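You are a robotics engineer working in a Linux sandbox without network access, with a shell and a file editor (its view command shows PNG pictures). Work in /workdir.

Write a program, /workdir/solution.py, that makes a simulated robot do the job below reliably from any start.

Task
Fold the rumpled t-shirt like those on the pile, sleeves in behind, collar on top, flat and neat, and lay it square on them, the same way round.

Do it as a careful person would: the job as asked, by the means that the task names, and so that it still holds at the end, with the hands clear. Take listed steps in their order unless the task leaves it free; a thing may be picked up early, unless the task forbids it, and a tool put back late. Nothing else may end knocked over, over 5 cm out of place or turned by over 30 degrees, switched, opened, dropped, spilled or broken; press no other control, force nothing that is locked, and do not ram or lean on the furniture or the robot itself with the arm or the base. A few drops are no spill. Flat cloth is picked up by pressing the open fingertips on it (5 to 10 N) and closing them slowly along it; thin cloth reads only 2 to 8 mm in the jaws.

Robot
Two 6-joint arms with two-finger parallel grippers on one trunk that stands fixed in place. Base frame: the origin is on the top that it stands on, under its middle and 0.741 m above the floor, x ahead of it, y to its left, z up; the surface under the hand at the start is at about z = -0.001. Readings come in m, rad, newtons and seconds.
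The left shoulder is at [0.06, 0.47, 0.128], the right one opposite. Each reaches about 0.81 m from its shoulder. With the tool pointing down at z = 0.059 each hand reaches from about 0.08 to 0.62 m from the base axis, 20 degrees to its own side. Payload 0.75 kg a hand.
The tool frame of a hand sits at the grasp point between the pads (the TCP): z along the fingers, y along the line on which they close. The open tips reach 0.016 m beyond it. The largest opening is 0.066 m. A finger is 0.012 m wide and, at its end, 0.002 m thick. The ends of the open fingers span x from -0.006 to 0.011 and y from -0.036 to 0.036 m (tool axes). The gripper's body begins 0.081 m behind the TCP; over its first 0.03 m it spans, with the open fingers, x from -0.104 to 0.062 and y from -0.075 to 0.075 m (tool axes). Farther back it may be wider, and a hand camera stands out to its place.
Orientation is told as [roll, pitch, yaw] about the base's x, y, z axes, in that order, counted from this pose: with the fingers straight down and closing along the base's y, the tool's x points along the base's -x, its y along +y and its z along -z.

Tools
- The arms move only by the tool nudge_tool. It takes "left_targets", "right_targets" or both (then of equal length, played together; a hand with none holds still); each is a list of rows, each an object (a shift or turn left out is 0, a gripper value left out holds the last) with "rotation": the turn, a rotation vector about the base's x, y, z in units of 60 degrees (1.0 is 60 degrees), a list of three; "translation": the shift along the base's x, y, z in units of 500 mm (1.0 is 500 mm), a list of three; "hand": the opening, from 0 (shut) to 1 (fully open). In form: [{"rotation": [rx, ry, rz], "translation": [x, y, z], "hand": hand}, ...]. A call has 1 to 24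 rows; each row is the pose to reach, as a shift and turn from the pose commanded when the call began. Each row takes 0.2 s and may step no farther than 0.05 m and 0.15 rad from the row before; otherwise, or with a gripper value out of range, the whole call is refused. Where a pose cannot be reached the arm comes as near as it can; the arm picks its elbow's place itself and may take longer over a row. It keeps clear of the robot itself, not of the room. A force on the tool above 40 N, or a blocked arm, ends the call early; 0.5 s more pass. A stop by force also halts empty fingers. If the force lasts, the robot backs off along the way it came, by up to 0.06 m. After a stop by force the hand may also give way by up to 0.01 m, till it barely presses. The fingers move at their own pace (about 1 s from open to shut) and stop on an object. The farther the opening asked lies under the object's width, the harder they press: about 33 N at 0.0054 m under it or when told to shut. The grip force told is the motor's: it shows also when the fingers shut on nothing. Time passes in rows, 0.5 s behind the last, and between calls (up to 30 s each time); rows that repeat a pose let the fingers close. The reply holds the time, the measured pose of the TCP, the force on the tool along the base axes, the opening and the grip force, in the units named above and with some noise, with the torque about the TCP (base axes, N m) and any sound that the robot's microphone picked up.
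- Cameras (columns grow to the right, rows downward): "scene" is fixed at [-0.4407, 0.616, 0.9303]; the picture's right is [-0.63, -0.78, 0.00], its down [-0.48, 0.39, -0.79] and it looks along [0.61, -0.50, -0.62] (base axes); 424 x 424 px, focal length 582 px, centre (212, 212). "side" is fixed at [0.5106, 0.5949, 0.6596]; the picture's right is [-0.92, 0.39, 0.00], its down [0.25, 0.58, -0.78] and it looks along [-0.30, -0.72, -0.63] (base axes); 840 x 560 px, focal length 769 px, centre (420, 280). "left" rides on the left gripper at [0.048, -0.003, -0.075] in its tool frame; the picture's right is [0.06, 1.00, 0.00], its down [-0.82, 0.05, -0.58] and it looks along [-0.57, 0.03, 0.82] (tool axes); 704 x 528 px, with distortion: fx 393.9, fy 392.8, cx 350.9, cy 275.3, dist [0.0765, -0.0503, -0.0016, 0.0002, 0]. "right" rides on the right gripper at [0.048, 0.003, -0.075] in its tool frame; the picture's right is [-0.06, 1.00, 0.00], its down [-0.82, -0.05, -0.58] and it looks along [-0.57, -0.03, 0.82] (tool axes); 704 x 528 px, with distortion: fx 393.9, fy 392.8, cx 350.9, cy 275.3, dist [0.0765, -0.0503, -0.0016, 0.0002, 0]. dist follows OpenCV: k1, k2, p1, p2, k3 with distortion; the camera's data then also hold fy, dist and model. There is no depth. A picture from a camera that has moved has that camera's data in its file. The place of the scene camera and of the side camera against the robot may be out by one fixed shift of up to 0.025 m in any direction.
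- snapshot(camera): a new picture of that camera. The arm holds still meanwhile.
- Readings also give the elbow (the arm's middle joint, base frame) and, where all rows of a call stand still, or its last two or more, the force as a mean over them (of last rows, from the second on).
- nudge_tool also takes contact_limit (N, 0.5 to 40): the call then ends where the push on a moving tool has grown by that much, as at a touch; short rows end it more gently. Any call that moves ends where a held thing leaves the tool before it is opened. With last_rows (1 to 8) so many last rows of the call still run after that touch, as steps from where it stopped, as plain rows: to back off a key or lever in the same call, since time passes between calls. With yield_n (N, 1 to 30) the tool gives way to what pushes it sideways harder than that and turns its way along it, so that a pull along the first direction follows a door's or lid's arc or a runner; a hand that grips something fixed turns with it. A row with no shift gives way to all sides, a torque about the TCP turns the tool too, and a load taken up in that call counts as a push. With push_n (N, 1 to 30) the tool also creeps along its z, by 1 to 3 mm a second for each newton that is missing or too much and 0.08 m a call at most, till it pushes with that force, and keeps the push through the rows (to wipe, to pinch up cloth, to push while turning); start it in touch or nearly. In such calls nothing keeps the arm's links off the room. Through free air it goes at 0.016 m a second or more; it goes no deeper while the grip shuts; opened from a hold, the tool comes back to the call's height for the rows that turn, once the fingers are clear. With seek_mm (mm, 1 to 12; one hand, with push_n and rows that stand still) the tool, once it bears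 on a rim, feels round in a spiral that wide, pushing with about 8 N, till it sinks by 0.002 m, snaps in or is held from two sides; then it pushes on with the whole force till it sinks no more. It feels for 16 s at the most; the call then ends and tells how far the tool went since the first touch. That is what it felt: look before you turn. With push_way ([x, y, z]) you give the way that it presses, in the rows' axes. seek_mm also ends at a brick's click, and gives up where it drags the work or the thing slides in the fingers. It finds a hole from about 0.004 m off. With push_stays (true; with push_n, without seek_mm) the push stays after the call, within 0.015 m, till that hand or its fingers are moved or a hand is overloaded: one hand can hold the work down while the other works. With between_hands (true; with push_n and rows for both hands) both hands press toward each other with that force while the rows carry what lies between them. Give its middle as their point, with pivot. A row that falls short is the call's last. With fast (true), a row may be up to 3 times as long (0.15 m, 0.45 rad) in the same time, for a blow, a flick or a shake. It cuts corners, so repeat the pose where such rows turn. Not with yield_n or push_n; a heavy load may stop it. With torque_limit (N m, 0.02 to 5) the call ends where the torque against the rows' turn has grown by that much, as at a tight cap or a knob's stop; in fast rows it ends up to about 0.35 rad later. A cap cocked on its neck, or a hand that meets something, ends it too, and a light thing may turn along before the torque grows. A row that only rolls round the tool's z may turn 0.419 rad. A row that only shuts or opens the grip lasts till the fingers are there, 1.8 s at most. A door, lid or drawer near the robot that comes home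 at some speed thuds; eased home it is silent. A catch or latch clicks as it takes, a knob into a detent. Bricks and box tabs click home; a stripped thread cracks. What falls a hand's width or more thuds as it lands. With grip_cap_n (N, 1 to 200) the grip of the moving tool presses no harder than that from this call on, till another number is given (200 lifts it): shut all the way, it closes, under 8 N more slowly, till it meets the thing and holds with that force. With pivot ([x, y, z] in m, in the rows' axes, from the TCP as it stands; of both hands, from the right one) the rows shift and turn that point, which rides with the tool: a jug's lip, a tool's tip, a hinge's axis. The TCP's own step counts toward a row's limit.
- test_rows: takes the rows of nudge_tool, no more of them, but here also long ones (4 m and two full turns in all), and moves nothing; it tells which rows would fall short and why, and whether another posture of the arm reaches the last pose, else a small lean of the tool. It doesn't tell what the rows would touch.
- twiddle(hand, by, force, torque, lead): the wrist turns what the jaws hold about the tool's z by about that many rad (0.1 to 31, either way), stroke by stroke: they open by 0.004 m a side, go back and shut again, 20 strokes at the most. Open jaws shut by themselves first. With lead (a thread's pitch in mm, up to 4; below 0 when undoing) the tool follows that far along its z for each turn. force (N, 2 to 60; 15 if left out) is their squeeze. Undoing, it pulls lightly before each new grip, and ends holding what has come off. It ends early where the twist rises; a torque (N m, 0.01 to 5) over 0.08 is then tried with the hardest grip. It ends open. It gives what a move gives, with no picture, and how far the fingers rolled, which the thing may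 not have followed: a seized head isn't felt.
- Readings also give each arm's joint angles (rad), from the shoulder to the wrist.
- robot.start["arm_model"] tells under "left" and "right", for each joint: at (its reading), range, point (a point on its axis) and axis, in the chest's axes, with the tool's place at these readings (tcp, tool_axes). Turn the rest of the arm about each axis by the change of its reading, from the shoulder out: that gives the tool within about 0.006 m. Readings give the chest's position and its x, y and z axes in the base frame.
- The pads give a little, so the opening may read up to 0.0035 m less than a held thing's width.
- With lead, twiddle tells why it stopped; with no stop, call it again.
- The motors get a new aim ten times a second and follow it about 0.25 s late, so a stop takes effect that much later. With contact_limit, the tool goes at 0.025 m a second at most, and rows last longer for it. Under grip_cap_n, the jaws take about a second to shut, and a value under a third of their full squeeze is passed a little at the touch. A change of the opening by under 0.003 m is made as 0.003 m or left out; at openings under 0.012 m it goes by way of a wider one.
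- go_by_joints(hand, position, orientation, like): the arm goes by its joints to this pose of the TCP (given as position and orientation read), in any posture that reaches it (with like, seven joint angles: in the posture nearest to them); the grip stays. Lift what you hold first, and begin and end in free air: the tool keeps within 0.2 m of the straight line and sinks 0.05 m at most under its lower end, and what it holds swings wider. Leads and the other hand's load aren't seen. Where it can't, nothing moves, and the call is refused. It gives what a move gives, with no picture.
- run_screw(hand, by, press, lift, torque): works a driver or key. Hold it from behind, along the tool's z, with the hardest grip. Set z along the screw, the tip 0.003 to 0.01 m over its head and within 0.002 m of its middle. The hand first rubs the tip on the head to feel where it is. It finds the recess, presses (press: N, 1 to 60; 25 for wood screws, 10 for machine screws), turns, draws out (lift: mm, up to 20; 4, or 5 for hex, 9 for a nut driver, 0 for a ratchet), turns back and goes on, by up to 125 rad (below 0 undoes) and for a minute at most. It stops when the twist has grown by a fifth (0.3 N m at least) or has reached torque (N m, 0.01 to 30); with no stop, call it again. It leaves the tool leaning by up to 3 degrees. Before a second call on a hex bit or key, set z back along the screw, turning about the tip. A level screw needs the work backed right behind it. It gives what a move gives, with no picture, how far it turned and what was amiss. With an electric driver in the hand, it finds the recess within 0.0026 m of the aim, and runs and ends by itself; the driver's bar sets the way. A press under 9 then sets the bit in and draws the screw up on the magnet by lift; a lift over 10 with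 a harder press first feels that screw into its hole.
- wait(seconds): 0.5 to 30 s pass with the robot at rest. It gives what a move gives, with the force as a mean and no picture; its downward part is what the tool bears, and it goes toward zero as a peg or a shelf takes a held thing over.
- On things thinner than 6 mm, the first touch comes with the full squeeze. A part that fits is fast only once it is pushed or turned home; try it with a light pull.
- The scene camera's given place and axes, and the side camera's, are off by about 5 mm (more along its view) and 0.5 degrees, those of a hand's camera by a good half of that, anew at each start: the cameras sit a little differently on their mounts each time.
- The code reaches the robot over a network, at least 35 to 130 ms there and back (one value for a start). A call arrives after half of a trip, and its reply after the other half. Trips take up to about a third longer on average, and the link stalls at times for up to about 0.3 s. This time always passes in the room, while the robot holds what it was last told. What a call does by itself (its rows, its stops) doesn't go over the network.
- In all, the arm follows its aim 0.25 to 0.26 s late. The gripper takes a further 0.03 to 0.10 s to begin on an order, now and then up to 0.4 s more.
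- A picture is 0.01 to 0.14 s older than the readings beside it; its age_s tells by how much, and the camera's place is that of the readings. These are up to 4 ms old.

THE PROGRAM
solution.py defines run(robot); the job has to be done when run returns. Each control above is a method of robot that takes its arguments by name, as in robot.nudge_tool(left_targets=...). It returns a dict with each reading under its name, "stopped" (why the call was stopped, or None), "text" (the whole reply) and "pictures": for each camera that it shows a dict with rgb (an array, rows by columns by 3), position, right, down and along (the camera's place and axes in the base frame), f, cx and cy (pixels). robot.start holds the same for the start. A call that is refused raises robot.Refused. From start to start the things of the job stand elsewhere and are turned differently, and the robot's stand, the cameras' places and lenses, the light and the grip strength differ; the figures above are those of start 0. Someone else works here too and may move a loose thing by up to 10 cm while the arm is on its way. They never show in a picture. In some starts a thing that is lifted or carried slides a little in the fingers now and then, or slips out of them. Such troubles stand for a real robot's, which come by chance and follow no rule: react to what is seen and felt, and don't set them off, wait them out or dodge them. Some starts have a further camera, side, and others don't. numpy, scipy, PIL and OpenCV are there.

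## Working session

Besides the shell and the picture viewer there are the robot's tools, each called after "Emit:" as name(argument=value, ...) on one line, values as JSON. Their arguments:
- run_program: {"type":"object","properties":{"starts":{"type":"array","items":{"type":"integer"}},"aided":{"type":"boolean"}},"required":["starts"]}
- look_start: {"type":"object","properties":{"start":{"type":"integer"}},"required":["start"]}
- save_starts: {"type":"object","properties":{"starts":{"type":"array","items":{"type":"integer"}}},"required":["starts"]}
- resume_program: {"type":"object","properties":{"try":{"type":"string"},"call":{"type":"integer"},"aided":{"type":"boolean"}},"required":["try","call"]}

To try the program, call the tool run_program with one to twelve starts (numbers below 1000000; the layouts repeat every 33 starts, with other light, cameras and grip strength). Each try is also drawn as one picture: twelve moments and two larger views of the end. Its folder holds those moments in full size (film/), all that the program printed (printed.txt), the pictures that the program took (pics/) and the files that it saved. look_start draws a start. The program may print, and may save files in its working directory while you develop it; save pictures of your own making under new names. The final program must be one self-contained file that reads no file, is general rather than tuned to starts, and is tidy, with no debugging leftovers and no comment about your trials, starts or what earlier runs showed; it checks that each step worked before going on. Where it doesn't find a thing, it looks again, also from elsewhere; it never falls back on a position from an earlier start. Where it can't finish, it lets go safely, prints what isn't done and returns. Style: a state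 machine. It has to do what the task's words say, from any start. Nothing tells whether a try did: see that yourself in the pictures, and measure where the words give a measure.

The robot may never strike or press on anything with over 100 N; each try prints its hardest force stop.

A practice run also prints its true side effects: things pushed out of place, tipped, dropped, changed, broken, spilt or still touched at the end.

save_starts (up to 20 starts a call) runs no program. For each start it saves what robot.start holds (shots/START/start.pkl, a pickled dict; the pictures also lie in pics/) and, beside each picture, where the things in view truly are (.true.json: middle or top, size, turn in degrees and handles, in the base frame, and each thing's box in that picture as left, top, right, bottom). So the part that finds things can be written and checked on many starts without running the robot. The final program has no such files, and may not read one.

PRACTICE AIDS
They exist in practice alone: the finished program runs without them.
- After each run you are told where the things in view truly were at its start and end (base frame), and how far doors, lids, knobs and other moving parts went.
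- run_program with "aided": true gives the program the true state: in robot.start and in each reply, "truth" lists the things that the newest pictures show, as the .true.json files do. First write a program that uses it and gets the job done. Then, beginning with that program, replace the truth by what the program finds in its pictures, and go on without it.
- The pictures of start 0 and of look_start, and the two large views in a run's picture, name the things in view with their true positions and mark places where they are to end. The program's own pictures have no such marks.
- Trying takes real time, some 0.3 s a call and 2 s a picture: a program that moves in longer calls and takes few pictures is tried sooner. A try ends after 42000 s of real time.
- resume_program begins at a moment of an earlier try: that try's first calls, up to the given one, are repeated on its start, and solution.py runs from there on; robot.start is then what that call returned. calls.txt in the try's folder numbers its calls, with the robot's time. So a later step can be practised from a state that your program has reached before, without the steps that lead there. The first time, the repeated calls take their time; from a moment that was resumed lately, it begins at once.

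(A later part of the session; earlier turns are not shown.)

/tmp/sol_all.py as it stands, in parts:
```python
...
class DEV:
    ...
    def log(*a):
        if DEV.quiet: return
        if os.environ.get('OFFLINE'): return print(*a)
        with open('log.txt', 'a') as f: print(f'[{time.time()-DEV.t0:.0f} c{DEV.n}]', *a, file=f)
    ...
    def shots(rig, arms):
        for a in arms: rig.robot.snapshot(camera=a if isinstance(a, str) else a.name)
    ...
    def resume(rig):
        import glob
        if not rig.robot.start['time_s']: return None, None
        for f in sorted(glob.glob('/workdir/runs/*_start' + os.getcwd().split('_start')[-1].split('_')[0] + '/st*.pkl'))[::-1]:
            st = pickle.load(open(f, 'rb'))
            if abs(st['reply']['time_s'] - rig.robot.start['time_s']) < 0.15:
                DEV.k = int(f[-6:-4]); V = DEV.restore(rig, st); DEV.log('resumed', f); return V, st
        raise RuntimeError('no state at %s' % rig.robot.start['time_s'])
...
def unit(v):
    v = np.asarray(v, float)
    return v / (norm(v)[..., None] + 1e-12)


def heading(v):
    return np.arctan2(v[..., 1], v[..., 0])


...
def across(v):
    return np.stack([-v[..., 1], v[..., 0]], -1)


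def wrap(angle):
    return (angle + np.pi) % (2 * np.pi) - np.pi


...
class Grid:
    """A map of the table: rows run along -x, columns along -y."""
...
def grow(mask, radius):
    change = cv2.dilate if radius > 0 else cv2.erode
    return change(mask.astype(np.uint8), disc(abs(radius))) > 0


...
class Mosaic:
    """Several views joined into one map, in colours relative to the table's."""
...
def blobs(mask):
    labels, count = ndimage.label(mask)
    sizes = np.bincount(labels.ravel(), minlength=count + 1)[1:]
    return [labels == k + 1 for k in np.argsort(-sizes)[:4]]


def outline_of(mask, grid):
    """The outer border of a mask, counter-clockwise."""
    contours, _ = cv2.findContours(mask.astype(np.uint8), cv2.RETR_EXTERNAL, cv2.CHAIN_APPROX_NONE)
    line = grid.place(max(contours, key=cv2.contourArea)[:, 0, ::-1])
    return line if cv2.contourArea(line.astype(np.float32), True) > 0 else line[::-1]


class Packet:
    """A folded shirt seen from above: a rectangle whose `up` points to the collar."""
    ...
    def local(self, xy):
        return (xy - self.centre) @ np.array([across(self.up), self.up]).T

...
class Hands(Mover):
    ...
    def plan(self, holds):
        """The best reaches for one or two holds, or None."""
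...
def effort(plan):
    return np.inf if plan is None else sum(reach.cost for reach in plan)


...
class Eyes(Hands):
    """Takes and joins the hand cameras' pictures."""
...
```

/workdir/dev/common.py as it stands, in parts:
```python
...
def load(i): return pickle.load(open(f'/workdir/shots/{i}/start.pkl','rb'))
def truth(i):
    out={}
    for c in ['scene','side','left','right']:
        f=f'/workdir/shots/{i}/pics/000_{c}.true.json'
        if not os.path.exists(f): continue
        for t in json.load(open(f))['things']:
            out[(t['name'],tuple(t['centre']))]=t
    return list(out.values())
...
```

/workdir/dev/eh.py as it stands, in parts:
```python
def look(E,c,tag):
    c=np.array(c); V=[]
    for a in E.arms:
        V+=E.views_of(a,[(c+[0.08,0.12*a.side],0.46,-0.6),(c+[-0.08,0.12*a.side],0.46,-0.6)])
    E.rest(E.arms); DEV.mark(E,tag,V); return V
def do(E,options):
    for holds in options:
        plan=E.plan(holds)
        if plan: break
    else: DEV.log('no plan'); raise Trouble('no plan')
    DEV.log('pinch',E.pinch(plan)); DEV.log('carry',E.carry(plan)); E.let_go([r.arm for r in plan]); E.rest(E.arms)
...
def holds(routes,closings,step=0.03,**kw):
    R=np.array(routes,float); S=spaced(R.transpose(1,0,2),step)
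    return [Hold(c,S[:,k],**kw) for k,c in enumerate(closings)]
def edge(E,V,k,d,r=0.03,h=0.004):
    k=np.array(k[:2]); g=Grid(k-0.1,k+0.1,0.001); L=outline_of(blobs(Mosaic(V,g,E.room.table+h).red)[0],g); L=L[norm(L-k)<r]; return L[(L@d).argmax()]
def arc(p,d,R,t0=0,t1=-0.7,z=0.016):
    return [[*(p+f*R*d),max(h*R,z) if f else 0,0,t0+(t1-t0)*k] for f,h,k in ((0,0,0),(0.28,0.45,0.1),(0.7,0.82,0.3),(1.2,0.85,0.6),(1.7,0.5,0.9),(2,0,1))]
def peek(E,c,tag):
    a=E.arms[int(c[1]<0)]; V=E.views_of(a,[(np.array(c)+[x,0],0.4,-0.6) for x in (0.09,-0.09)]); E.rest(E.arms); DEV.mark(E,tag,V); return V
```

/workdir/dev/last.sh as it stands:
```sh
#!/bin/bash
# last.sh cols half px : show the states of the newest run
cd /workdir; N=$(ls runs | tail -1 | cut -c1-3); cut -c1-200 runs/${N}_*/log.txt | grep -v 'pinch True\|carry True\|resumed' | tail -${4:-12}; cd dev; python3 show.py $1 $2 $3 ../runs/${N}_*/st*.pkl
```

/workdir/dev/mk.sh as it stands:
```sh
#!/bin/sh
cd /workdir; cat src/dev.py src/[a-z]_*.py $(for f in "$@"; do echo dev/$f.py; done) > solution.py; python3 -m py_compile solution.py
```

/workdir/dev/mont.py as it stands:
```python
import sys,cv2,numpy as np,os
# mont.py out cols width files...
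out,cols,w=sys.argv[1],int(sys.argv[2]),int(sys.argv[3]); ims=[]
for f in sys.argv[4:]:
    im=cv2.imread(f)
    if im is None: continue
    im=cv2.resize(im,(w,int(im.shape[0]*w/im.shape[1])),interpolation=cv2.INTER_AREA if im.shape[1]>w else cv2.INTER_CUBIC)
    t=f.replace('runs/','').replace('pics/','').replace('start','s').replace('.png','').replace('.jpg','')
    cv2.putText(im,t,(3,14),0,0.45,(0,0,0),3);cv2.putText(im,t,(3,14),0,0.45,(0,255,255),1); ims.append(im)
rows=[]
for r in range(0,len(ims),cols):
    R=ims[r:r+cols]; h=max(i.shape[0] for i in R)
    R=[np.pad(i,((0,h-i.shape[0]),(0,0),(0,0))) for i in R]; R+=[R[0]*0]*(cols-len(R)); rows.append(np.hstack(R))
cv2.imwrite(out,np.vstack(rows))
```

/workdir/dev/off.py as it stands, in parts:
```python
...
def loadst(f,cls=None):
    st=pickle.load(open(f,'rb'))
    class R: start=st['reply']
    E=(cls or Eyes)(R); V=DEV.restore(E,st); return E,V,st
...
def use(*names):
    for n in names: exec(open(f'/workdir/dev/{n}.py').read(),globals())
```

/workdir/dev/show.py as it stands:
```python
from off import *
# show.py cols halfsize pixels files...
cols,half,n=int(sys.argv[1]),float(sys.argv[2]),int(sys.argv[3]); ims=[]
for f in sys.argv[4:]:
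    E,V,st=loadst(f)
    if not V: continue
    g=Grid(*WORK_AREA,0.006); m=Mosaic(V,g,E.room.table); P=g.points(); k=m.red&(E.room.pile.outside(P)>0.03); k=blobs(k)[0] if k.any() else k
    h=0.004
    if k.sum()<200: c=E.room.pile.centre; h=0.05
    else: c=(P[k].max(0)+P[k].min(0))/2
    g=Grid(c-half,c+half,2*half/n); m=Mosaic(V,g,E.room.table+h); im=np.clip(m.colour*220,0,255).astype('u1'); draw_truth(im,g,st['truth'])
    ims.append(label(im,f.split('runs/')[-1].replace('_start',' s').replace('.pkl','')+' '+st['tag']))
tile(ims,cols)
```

Emit:
resume_program(try="017_start28", call=117, aided=true)

```text
start 28: the program ran to its end; ended at 290 s after 30 calls; force stops 0; side effects: none; picture: runs/019_start28/film.png
truly, at the start (base frame, m): red t-shirt middle [0.245, 0.22, 0.02], its own corners (two of the hem, then the upper outer ends) [[0.197, 0.192, 0.001], [0.248, 0.226, 0.0], [0.283, 0.161, -0.001], [0.19, 0.33, 0.0]], the middle of its top edge [0.287, 0.259, 0.0], 22% lying open; folded red t-shirt middle [0.246, -0.245, 0.029], turned -105.0 degrees; folded red t-shirt middle [0.256, -0.249, 0.008], turned -108.0 degrees
truly, at the end (base frame, m): red t-shirt middle [0.32, 0.155, 0.006], its own corners (two of the hem, then the upper outer ends) [[0.484, 0.286, 0.006], [0.492, 0.07, 0.017], [0.2, 0.199, 0.013], [0.205, 0.116, 0.018]], the middle of its top edge [0.126, 0.13, 0.0], 53% lying open; folded red t-shirt middle [0.246, -0.245, 0.029], turned -105.0 degrees; folded red t-shirt middle [0.256, -0.249, 0.008], turned -108.0 degrees
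```

```bash
cd /workdir; dev/last.sh 1 0.26 520
```

```text
[137 c147] MARK 5 f t 290.3
```

View /workdir/pics/m.png

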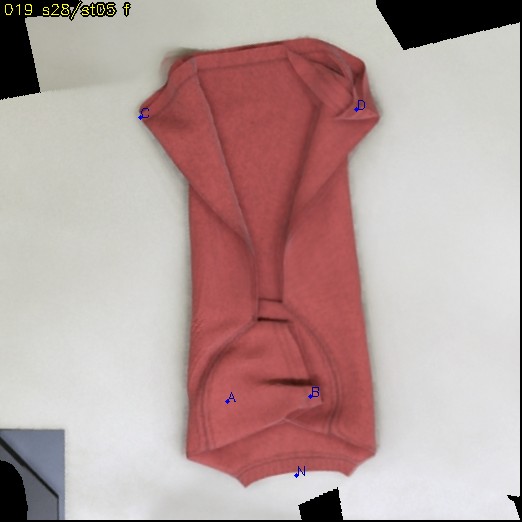

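```bash
cd /workdir/dev
cat > e8.py <<'E'
N=np.array([0.127,0.14]); up=unit(N-[0.55,0.17]); O=N-0.425*up; L=-across(up)
P=lambda u,v: O+u*L+v*up
def f(E,V,u,v):
    o=np.sign(u)*L; e=edge(E,V,P(u,v),o,0.03 if v>0.2 else 0.015); p=e-0.006*o; R=(p-O)@o-0.089
    return [holds([arc(p,-o,R,0,t1)],[heading(-o)],0.025,slack=0.3) for t1 in (-0.65,-0.4,-0.2)]
J=[(-0.16,0.035),(0.16,0.035),(-0.23,0.315),(0.23,0.315)]
@DEV.guard
def run(robot):
    E=Eyes(robot); V,_=DEV.resume(E)
    for k,j in enumerate(J):
        do(E,f(E,V,*j))
        if k%2: V=look(E,[0.34,0.16],'f')
E
./mk.sh eh e8
```

```text
(no output)
```

Emit:
resume_program(try="017_start28", call=117, aided=true)

```text
start 28: the program ran to its end; ended at 286 s after 30 calls; force stops 0; side effects: none; picture: runs/020_start28/film.png
truly, at the start (base frame, m): red t-shirt middle [0.245, 0.22, 0.02], its own corners (two of the hem, then the upper outer ends) [[0.197, 0.192, 0.001], [0.248, 0.226, 0.0], [0.283, 0.161, -0.001], [0.19, 0.33, 0.0]], the middle of its top edge [0.287, 0.259, 0.0], 22% lying open; folded red t-shirt middle [0.246, -0.245, 0.029], turned -105.0 degrees; folded red t-shirt middle [0.256, -0.249, 0.008], turned -108.0 degrees
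truly, at the end (base frame, m): red t-shirt middle [0.342, 0.155, 0.005], its own corners (two of the hem, then the upper outer ends) [[0.543, 0.208, 0.01], [0.516, 0.133, 0.008], [0.292, -0.065, 0.003], [0.25, 0.363, 0.001]], the middle of its top edge [0.135, 0.134, 0.0], 72% lying open; folded red t-shirt middle [0.246, -0.245, 0.029], turned -105.0 degrees; folded red t-shirt middle [0.256, -0.249, 0.008], turned -108.0 degrees
CRASH
```

```bash
cd /workdir; dev/last.sh 2 0.26 480
```

```text
         ~^^^^^^^^^^^^^^^^
  File "solution.py", line 983, in run
    do(E,f(E,V,*j))
         ~^^^^^^^^
  File "solution.py", line 976, in f
    o=np.sign(u)*L; e=edge(E,V,P(u,v),o,0.03 if v>0.2 else 0.015); p=e-0.006*o; R=(p-O)@o-0.089
                      ~~~~^^^^^^^^^^^^^^^^^^^^^^^^^^^^^^^^^^^^^^^
  File "solution.py", line 968, in edge
    k=np.array(k[:2]); g=Grid(k-0.1,k+0.1,0.001); L=outline_of(blobs(Mosaic(V,g,E.room.table+h).red)[0],g); L=L[norm(L-k)<r]; return L[(L@d).argmax()]
                                                                                                                                       ~~~~~~~~~~~~^^
ValueError: attempt to get argmax of an empty sequence
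```

View /workdir/pics/m.png

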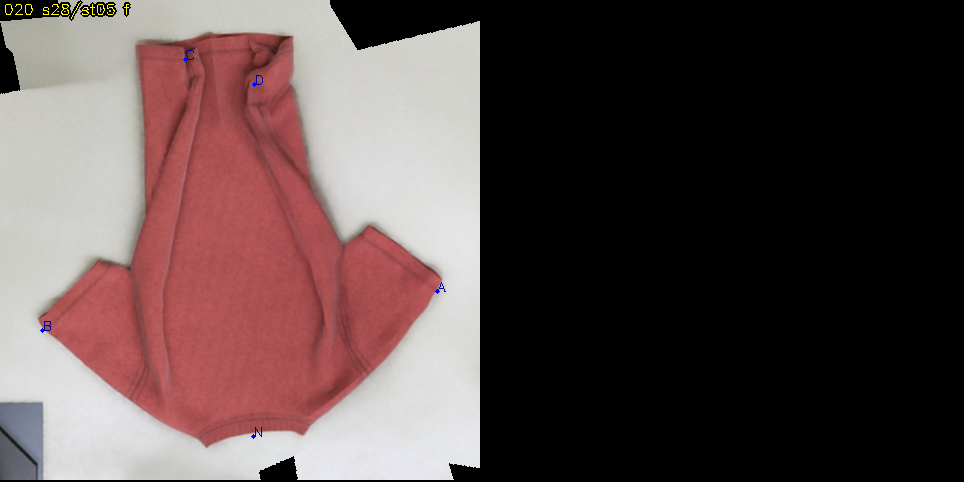

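```bash
cd /workdir/dev; cat > e8.py <<'E'
N=np.array([0.135,0.134]); up=unit(N-[0.56,0.175]); O=N-0.425*up; L=-across(up)
P=lambda u,v: O+u*L+v*up
def f(E,V,s,k):
    o=s*L; e=edge(E,V,k,o,0.03); p=e-0.006*o; q=P(0.226*s,0.315); R=0.226-0.089
    return [holds([[[*p,0,0,0]]+arc(q,-o,R,0,t1)[1:]],[heading(-o)],0.025,slack=0.3) for t1 in (-0.65,-0.4,-0.2)]
J=[(-1,[0.292,-0.065]),(1,[0.25,0.363])]
@DEV.guard
def run(robot):
    E=Eyes(robot); V,_=DEV.resume(E)
    for k,j in enumerate(J):
        do(E,f(E,V,*j))
        if k%2: V=look(E,[0.34,0.16],'f')
E
./mk.sh eh e8; tail -1 ../runs/020_start28/calls.txt
```

```text
147 286.2 s nudge_tool
```

Emit:
resume_program(try="020_start28", call=147, aided=true)

```text
start 28: the program ran to its end; ended at 340 s after 30 calls; force stops 0; side effects: none; picture: runs/021_start28/film.png
truly, at the start (base frame, m): red t-shirt middle [0.245, 0.22, 0.02], its own corners (two of the hem, then the upper outer ends) [[0.197, 0.192, 0.001], [0.248, 0.226, 0.0], [0.283, 0.161, -0.001], [0.19, 0.33, 0.0]], the middle of its top edge [0.287, 0.259, 0.0], 22% lying open; folded red t-shirt middle [0.246, -0.245, 0.029], turned -105.0 degrees; folded red t-shirt middle [0.256, -0.249, 0.008], turned -108.0 degrees
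truly, at the end (base frame, m): red t-shirt middle [0.336, 0.154, 0.006], its own corners (two of the hem, then the upper outer ends) [[0.534, 0.202, 0.01], [0.515, 0.134, 0.009], [0.231, 0.178, 0.012], [0.241, 0.106, 0.01]], the middle of its top edge [0.136, 0.132, 0.0], 54% lying open; folded red t-shirt middle [0.246, -0.245, 0.029], turned -105.0 degrees; folded red t-shirt middle [0.256, -0.249, 0.008], turned -108.0 degrees
```

```bash
cd /workdir; dev/last.sh 1 0.26 480
```

```text
[241 c177] MARK 6 f t 340.0
```

View /workdir/pics/m.png

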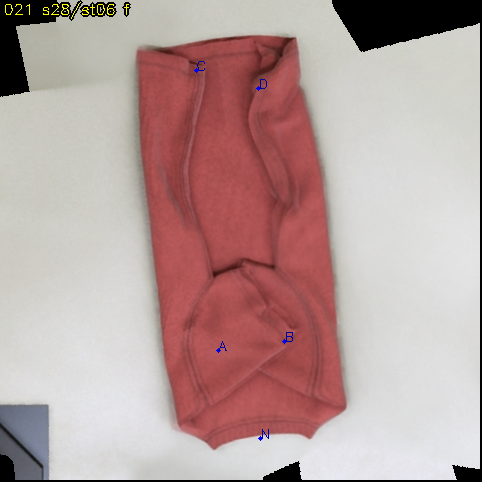

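```bash
cd /workdir/dev
cat >> eh.py <<'E'
def variant():
    if os.environ.get('OFFLINE'): return 0
    f='/workdir/dev/var.txt'; k=int(open(f).read()); open(f,'w').write(str(k+1)); return k
E
cat > e8.py <<'E'
N=np.array([0.136,0.132]); up=unit(N-[0.56,0.18]); O=N-0.42*up; L=-across(up)
P=lambda u,v: O+u*L+v*up
def f(E,V,us):
    R=[]
    for u in us:
        e=edge(E,V,P(u,0.42 if u==0 else 0.41),-0.01*L*0+up*0,0.015); g=Grid(N-0.15,N+0.15,0.001); C=outline_of(blobs(Mosaic(V,g,E.room.table+0.004).red)[0],g); C=C[abs((C-O)@L-u)<0.002]; e=C[(C@up).argmax()]
        p=e-0.008*up; R.append(arc(p,-up,(p-O)@up-0.215,0,-0.65,0.025))
    return [holds(R,[heading(-up)]*len(us),0.03,slack=0.3,opening=0.034)]
@DEV.guard
def run(robot):
    E=Eyes(robot); V,_=DEV.resume(E)
    do(E,f(E,V,[[0],[-0.074,0.074]][variant()])); peek(E,[0.44,0.16],'half')
E
echo 0 > var.txt; ./mk.sh eh e8; python3 -c "
from off import *
use('eh','e8'); from off import *
E,V,st=loadst(f'../runs/021_start28/st06.pkl'); print([effort(E.plan(f(E,V,j)[0])) for j in ([0],[-0.074,0.074])])"
```

```text
[np.float64(0.007037809202852682), np.float64(0.6582802987488595)]
```

Emit:
resume_program(try="021_start28", call=177, aided=true)

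```text
start 28: the program ran to its end; ended at 367 s after 15 calls; force stops 0; side effects: none; picture: runs/022_start28/film.png
truly, at the start (base frame, m): red t-shirt middle [0.245, 0.22, 0.02], its own corners (two of the hem, then the upper outer ends) [[0.197, 0.192, 0.001], [0.248, 0.226, 0.0], [0.283, 0.161, -0.001], [0.19, 0.33, 0.0]], the middle of its top edge [0.287, 0.259, 0.0], 22% lying open; folded red t-shirt middle [0.246, -0.245, 0.029], turned -105.0 degrees; folded red t-shirt middle [0.256, -0.249, 0.008], turned -108.0 degrees
truly, at the end (base frame, m): red t-shirt middle [0.42, 0.165, 0.015], its own corners (two of the hem, then the upper outer ends) [[0.525, 0.202, 0.007], [0.507, 0.13, 0.007], [0.413, 0.201, 0.008], [0.398, 0.15, 0.009]], the middle of its top edge [0.525, 0.18, 0.023], 30% lying open; folded red t-shirt middle [0.246, -0.245, 0.029], turned -105.0 degrees; folded red t-shirt middle [0.256, -0.249, 0.008], turned -108.0 degrees
```

Emit:
resume_program(try="021_start28", call=177, aided=true)

```text
start 28: the program ran to its end; ended at 372 s after 18 calls; force stops 0; side effects: none; picture: runs/023_start28/film.png
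truly, at the start (base frame, m): red t-shirt middle [0.245, 0.22, 0.02], its own corners (two of the hem, then the upper outer ends) [[0.197, 0.192, 0.001], [0.248, 0.226, 0.0], [0.283, 0.161, -0.001], [0.19, 0.33, 0.0]], the middle of its top edge [0.287, 0.259, 0.0], 22% lying open; folded red t-shirt middle [0.246, -0.245, 0.029], turned -105.0 degrees; folded red t-shirt middle [0.256, -0.249, 0.008], turned -108.0 degrees
truly, at the end (base frame, m): red t-shirt middle [0.418, 0.16, 0.014], its own corners (two of the hem, then the upper outer ends) [[0.526, 0.204, 0.009], [0.508, 0.131, 0.007], [0.411, 0.202, 0.018], [0.425, 0.143, 0.003]], the middle of its top edge [0.466, 0.11, 0.036], 30% lying open; folded red t-shirt middle [0.246, -0.245, 0.029], turned -105.0 degrees; folded red t-shirt middle [0.256, -0.249, 0.008], turned -108.0 degrees
```

```bash
cd /workdir; cat runs/02[23]*/log.txt | cut -c1-100; cd dev; python3 show.py 2 0.16 480 ../runs/02[23]*/st*.pkl; python3 -c "
import pickle,glob
for f in sorted(glob.glob('../runs/02[123]*/st*.pkl')): t=pickle.load(open(f,'rb'))['truth']; print(f,t['top_z'],t['corners'])"
```

```text
[136 c177] resumed /workdir/runs/021_start28/st06.pkl
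[158 c183] pinch True
[185 c184] carry True
[205 c192] MARK 7 half t 366.9
[2 c177] resumed /workdir/runs/021_start28/st06.pkl
[34 c185] pinch False
[59 c186] carry False
[81 c195] MARK 7 half t 371.7
../runs/021_start28/st06.pkl 0.032 [[0.142, 0.218, 0.01], [0.167, 0.04, 0.008], [0.565, 0.099, 0.001], [0.552, 0.262, 0.006]]
../runs/022_start28/st07.pkl 0.061 [[0.327, 0.246, 0.013], [0.362, 0.058, 0.015], [0.555, 0.093, 0.011], [0.544, 0.262, 0.004]]
../runs/023_start28/st07.pkl 0.061 [[0.318, 0.241, 0.017], [0.368, 0.056, 0.016], [0.559, 0.091, 0.01], [0.545, 0.264, 0.004]]
```

View /workdir/pics/m.png

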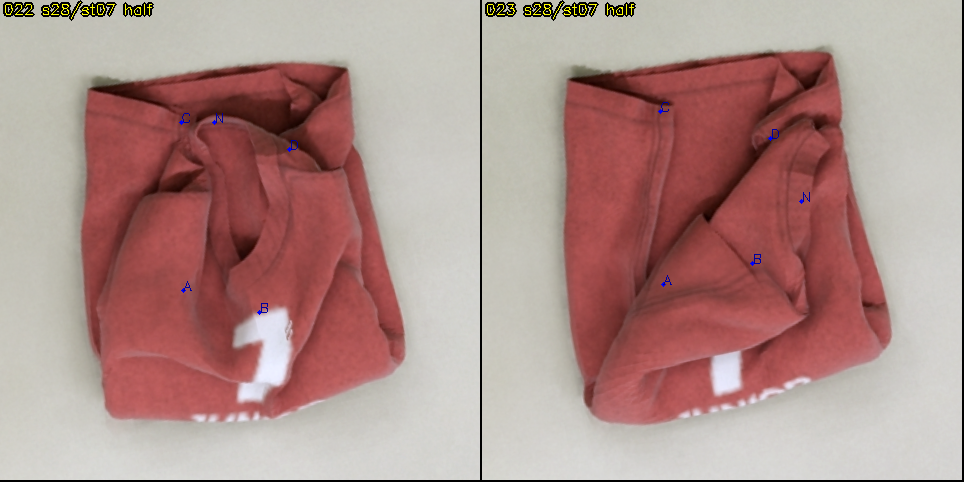

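```bash
cd /workdir; R=runs/023_start28; python3 dev/mont.py pics/m2.png 4 400 $(ls $R/pics/*.png | sed -n '1,4p'); cut -c1-270 $R/moves.txt | head -6
```

```text
[4 c178] t 343.9 15 {} | l [0.146 0.215 0.089] err [ 2.  2. -0.] F [1.4, -0.9, 3.7] op 0.52 0.0339 0.0 | r [0.162 0.057 0.093] err [ -2.  -7. -12.] F [-3.0, -11.1, 0.1] op 0.52 0.0339 0.0
[8 c179] t 345.3 4 {} | l [0.145 0.215 0.022] err [-0.  1.  0.] F [-1.3, -1.1, 4.1] op 0.52 0.0339 0.0 | r [0.163 0.057 0.026] err [-1. -1. -4.] F [0.3, 2.3, 4.1] op 0.52 0.0339 0.0
[19 c180] t 347.3 7 {'push_n': 5, 'push_way': [0, 0, -1]} | l [0.145 0.215 0.022] err [ 1. -0. -4.] F [1.6, -0.6, 8.4] op 0.52 0.0339 0.1 | r [0.163 0.057 0.026] err [-1.  0. -5.] F [-0.5, 1.7, 7.9] op 0.52 0.0339 0.1
[31 c183] t 349.0 1 {} | l [0.145 0.215 0.014] err [ 1. -1.  4.] F [1.9, -4.1, 4.6] op 0.00 0.0 25.7 | r [0.163 0.057 0.017] err [ 3. -0.  4.] F [-0.3, -2.4, 7.0] op 0.00 0.0012 32.2
[59 c186] t 353.7 19 {} | l [0.517 0.254 0.039] err [-5.  2. -5.] F [-14.9, 4.4, -0.1] op 0.00 0.0 25.6 | r [0.532 0.088 0.045] err [ -9.   1. -14.] F [-11.7, -10.1, 3.6] op 0.00 0.0012 32.6
[70 c187] t 355.5 4 {} | l [0.529 0.259 0.077] err [-3.  0. -5.] F [-16.5, 4.7, -0.9] op 0.30 0.0199 0.0 | r [0.522 0.042 0.11 ] err [ -2.   1. -22.] F [10.8, 9.5, -3.3] op 0.30 0.0203 0.0
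```

View /workdir/pics/m2.png

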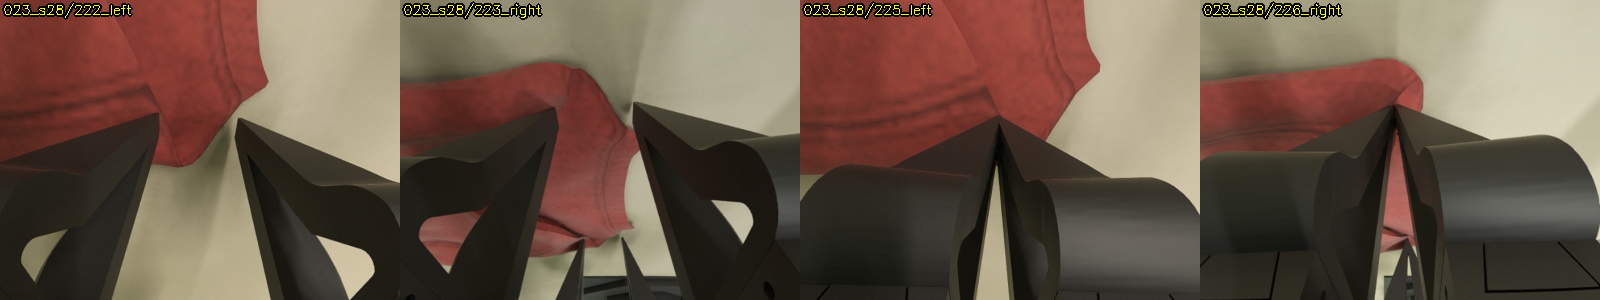

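```bash
cd /workdir/dev
cat > e8.py <<'E'
N=np.array([0.136,0.132]); up=unit(N-[0.56,0.18]); O=N-0.42*up; L=-across(up)
P=lambda u,v: O+u*L+v*up
def f(E,V,s):
    R=[]; d=s*up; g=Grid(N-0.15,N+0.5,0.001); C0=outline_of(blobs(Mosaic(V,g,E.room.table+0.006).red)[0],g); far=(C0@d).min()
    for u in ((-0.074,0.07) if s>0 else (-0.07,0.066)):
        C=C0[abs((C0-O)@L-u)<0.002]; e=C[(C@d).argmax()]
        p=e-0.011*d; R.append(arc(p,-d,(p@d-far-(0.016 if s>0 else 0.005))/2,0.25,-0.65,0.025))
    return [holds(R,[heading(-d)]*2,0.03,slack=0.3,opening=0.036)]
@DEV.guard
def run(robot):
    E=Eyes(robot); V,_=DEV.resume(E); s=[1,-1][variant()]
    do(E,f(E,V,s)); peek(E,[0.35+0.1*s,0.16],'half')
E
echo 0 > var.txt; ./mk.sh eh e8; python3 -c "
from off import *
use('eh','e8'); from off import *
E,V,st=loadst(f'../runs/021_start28/st06.pkl'); print([effort(E.plan(f(E,V,j)[0])) for j in (1,-1)])"
```

```text
[np.float64(0.9208082380817544), inf]
```

Emit:
resume_program(try="021_start28", call=177, aided=true)

```text
start 28: the program ran to its end; ended at 371 s after 18 calls; force stops 0; side effects: none; picture: runs/024_start28/film.png
truly, at the start (base frame, m): red t-shirt middle [0.245, 0.22, 0.02], its own corners (two of the hem, then the upper outer ends) [[0.197, 0.192, 0.001], [0.248, 0.226, 0.0], [0.283, 0.161, -0.001], [0.19, 0.33, 0.0]], the middle of its top edge [0.287, 0.259, 0.0], 22% lying open; folded red t-shirt middle [0.246, -0.245, 0.029], turned -105.0 degrees; folded red t-shirt middle [0.256, -0.249, 0.008], turned -108.0 degrees
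truly, at the end (base frame, m): red t-shirt middle [0.456, 0.172, 0.015], its own corners (two of the hem, then the upper outer ends) [[0.545, 0.2, 0.011], [0.524, 0.13, 0.007], [0.441, 0.158, 0.003], [0.443, 0.205, 0.015]], the middle of its top edge [0.57, 0.18, 0.01], 29% lying open; folded red t-shirt middle [0.246, -0.245, 0.029], turned -105.0 degrees; folded red t-shirt middle [0.256, -0.249, 0.008], turned -108.0 degrees
```

```bash
cd /workdir; dev/last.sh 1 0.16 480; cp pics/m.png /tmp/a.png; R=runs/024_start28; python3 dev/mont.py pics/m2.png 5 360 $(ls $R/pics/*.png | sed -n '1,4p') /tmp/a.png; cut -c1-270 $R/moves.txt | sed -n 4,6p
```

```text
[82 c195] MARK 7 half t 370.7
[27 c183] t 348.8 1 {} | l [0.147 0.206 0.016] err [0. 3. 2.] F [1.6, 3.0, 2.6] op 0.00 0.002 33.1 | r [0.166 0.05  0.016] err [-1. -2.  2.] F [0.0, -1.8, 3.7] op 0.00 0.002 32.9
[60 c186] t 353.9 21 {} | l [0.543 0.247 0.04 ] err [-5.  1. -5.] F [-13.6, 5.1, 0.3] op 0.00 0.002 33.0 | r [0.559 0.088 0.037] err [-5.  2.  1.] F [-2.9, -2.0, 6.4] op 0.00 0.002 32.9
[70 c187] t 355.5 4 {} | l [0.548 0.251 0.08 ] err [ -5.   0. -10.] F [-10.7, 4.6, -3.6] op 0.30 0.0199 0.0 | r [0.538 0.044 0.101] err [ -1.   2. -19.] F [8.1, 7.0, -4.8] op 0.30 0.0199 0.0
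```

View /workdir/pics/m2.png

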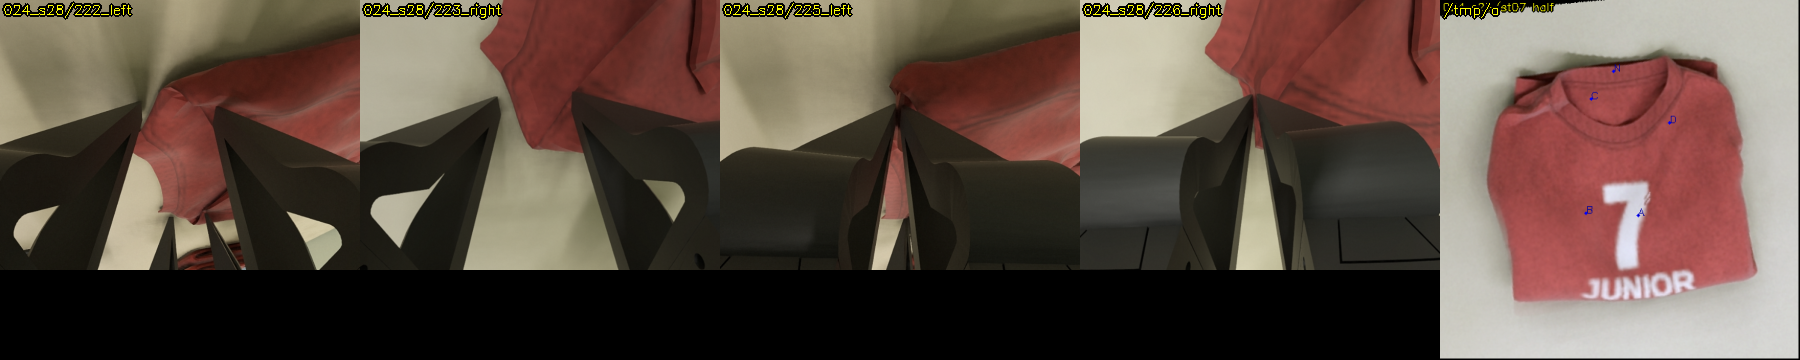

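```bash
cd /workdir/dev
cat > e8.py <<'E'
def packet(E,V,c,h):
    g=Grid(c-0.17,c+0.17,0.001); m=Mosaic(V,g,E.room.table+h); k=ndimage.binary_fill_holes(grow(grow(blobs(m.red)[0],20),-20)); return Packet(k,grow(k,-4)&~m.red,g,h),outline_of(k,g)
def f(E,V,s,us):
    K,C0=packet(E,V,np.array(DEV.truth['centre'][:2]),0.02); Q=E.room.pile; d=s*K.up; D=s*Q.up; t=wrap(heading(D)-heading(d)); R=[]; DEV.log(K.size,K.up,K.fill)
    for u in us:
        C=C0[abs(K.local(C0)[:,0]-u)<0.002]; p=C[(C@d).argmax()]-0.012*d; l=K.local(p); e=Q.centre+l[0]*across(Q.up)+l[1]*Q.up
        R.append([[*p,0,0,0.3],[*(p-0.04*d),0.1,0,0.2],[*(p-0.14*d),0.22,0,0],[*(p-0.14*d),0.29,0,0],[*(e-0.24*D),0.28,t,0],[*(e-0.24*D),0.275,t,0],[*(e-0.15*D),0.22,t,0.1],[*(e-0.04*D),0.12,t,0.5],[*e,0.055,t,0.65]])
    return [holds(R,[heading(-d)]*len(us),0.03,slack=0.3,opening=0.045)]
J=[(-1,(-0.065,0.065)),(1,(-0.07,0.07)),(-1,(0,))]
@DEV.guard
def run(robot):
    E=Eyes(robot); V,_=DEV.resume(E)
    do(E,f(E,V,*J[variant()])); DEV.shots(E,['scene']); peek(E,E.room.pile.centre,'carry')
E
echo 0 > var.txt; ./mk.sh eh e8; python3 -c "
from off import *
use('eh','e8'); from off import *
E,V,st=loadst(f'../runs/024_start28/st07.pkl'); print(st['truth']['top_z'],[effort(E.plan(f(E,V,*j)[0])) for j in J])"
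```

```text
[0.206 0.217] [-0.137  0.991] 0.8951619700474142
[0.206 0.217] [-0.137  0.991] 0.8951619700474142
[0.206 0.217] [-0.137  0.991] 0.8951619700474142
0.054 [inf, inf, inf]
```

```bash
cd /workdir && ls . src dev && wc -l src/*.py dev/*.py
```

```text
.:
__pycache__
dev
pics
runs
shots
solution.py
src
start0

dev:
cal1.py
cal2.py
common.py
e1.py
e2.py
e3.py
e4.py
e5.py
e6.py
e7.py
e8.py
ed.py
eh.py
kin.py
last.sh
layouts.pkl
lib0.py
mk.sh
mont.py
off.py
show.py
sol.py
t1.py
t2.py
t3.py
t4.py
t5.py
t6.py
var.txt

src:
a_base.py
b_vision.py
c_motion.py
d_hands.py
dev.py
e_look.py
  246 src/a_base.py
  288 src/b_vision.py
  144 src/c_motion.py
  130 src/d_hands.py
   66 src/dev.py
   72 src/e_look.py
   32 dev/cal1.py
   48 dev/cal2.py
   26 dev/common.py
   20 dev/e1.py
   22 dev/e2.py
   36 dev/e3.py
   35 dev/e4.py
   28 dev/e5.py
    2 dev/e6.py
   36 dev/e7.py
   13 dev/e8.py
    4 dev/ed.py
   29 dev/eh.py
   20 dev/kin.py
   48 dev/lib0.py
   14 dev/mont.py
   44 dev/off.py
   13 dev/show.py
  416 dev/sol.py
   16 dev/t1.py
   16 dev/t2.py
   15 dev/t3.py
    9 dev/t4.py
   22 dev/t5.py
   11 dev/t6.py
 1921 total
```

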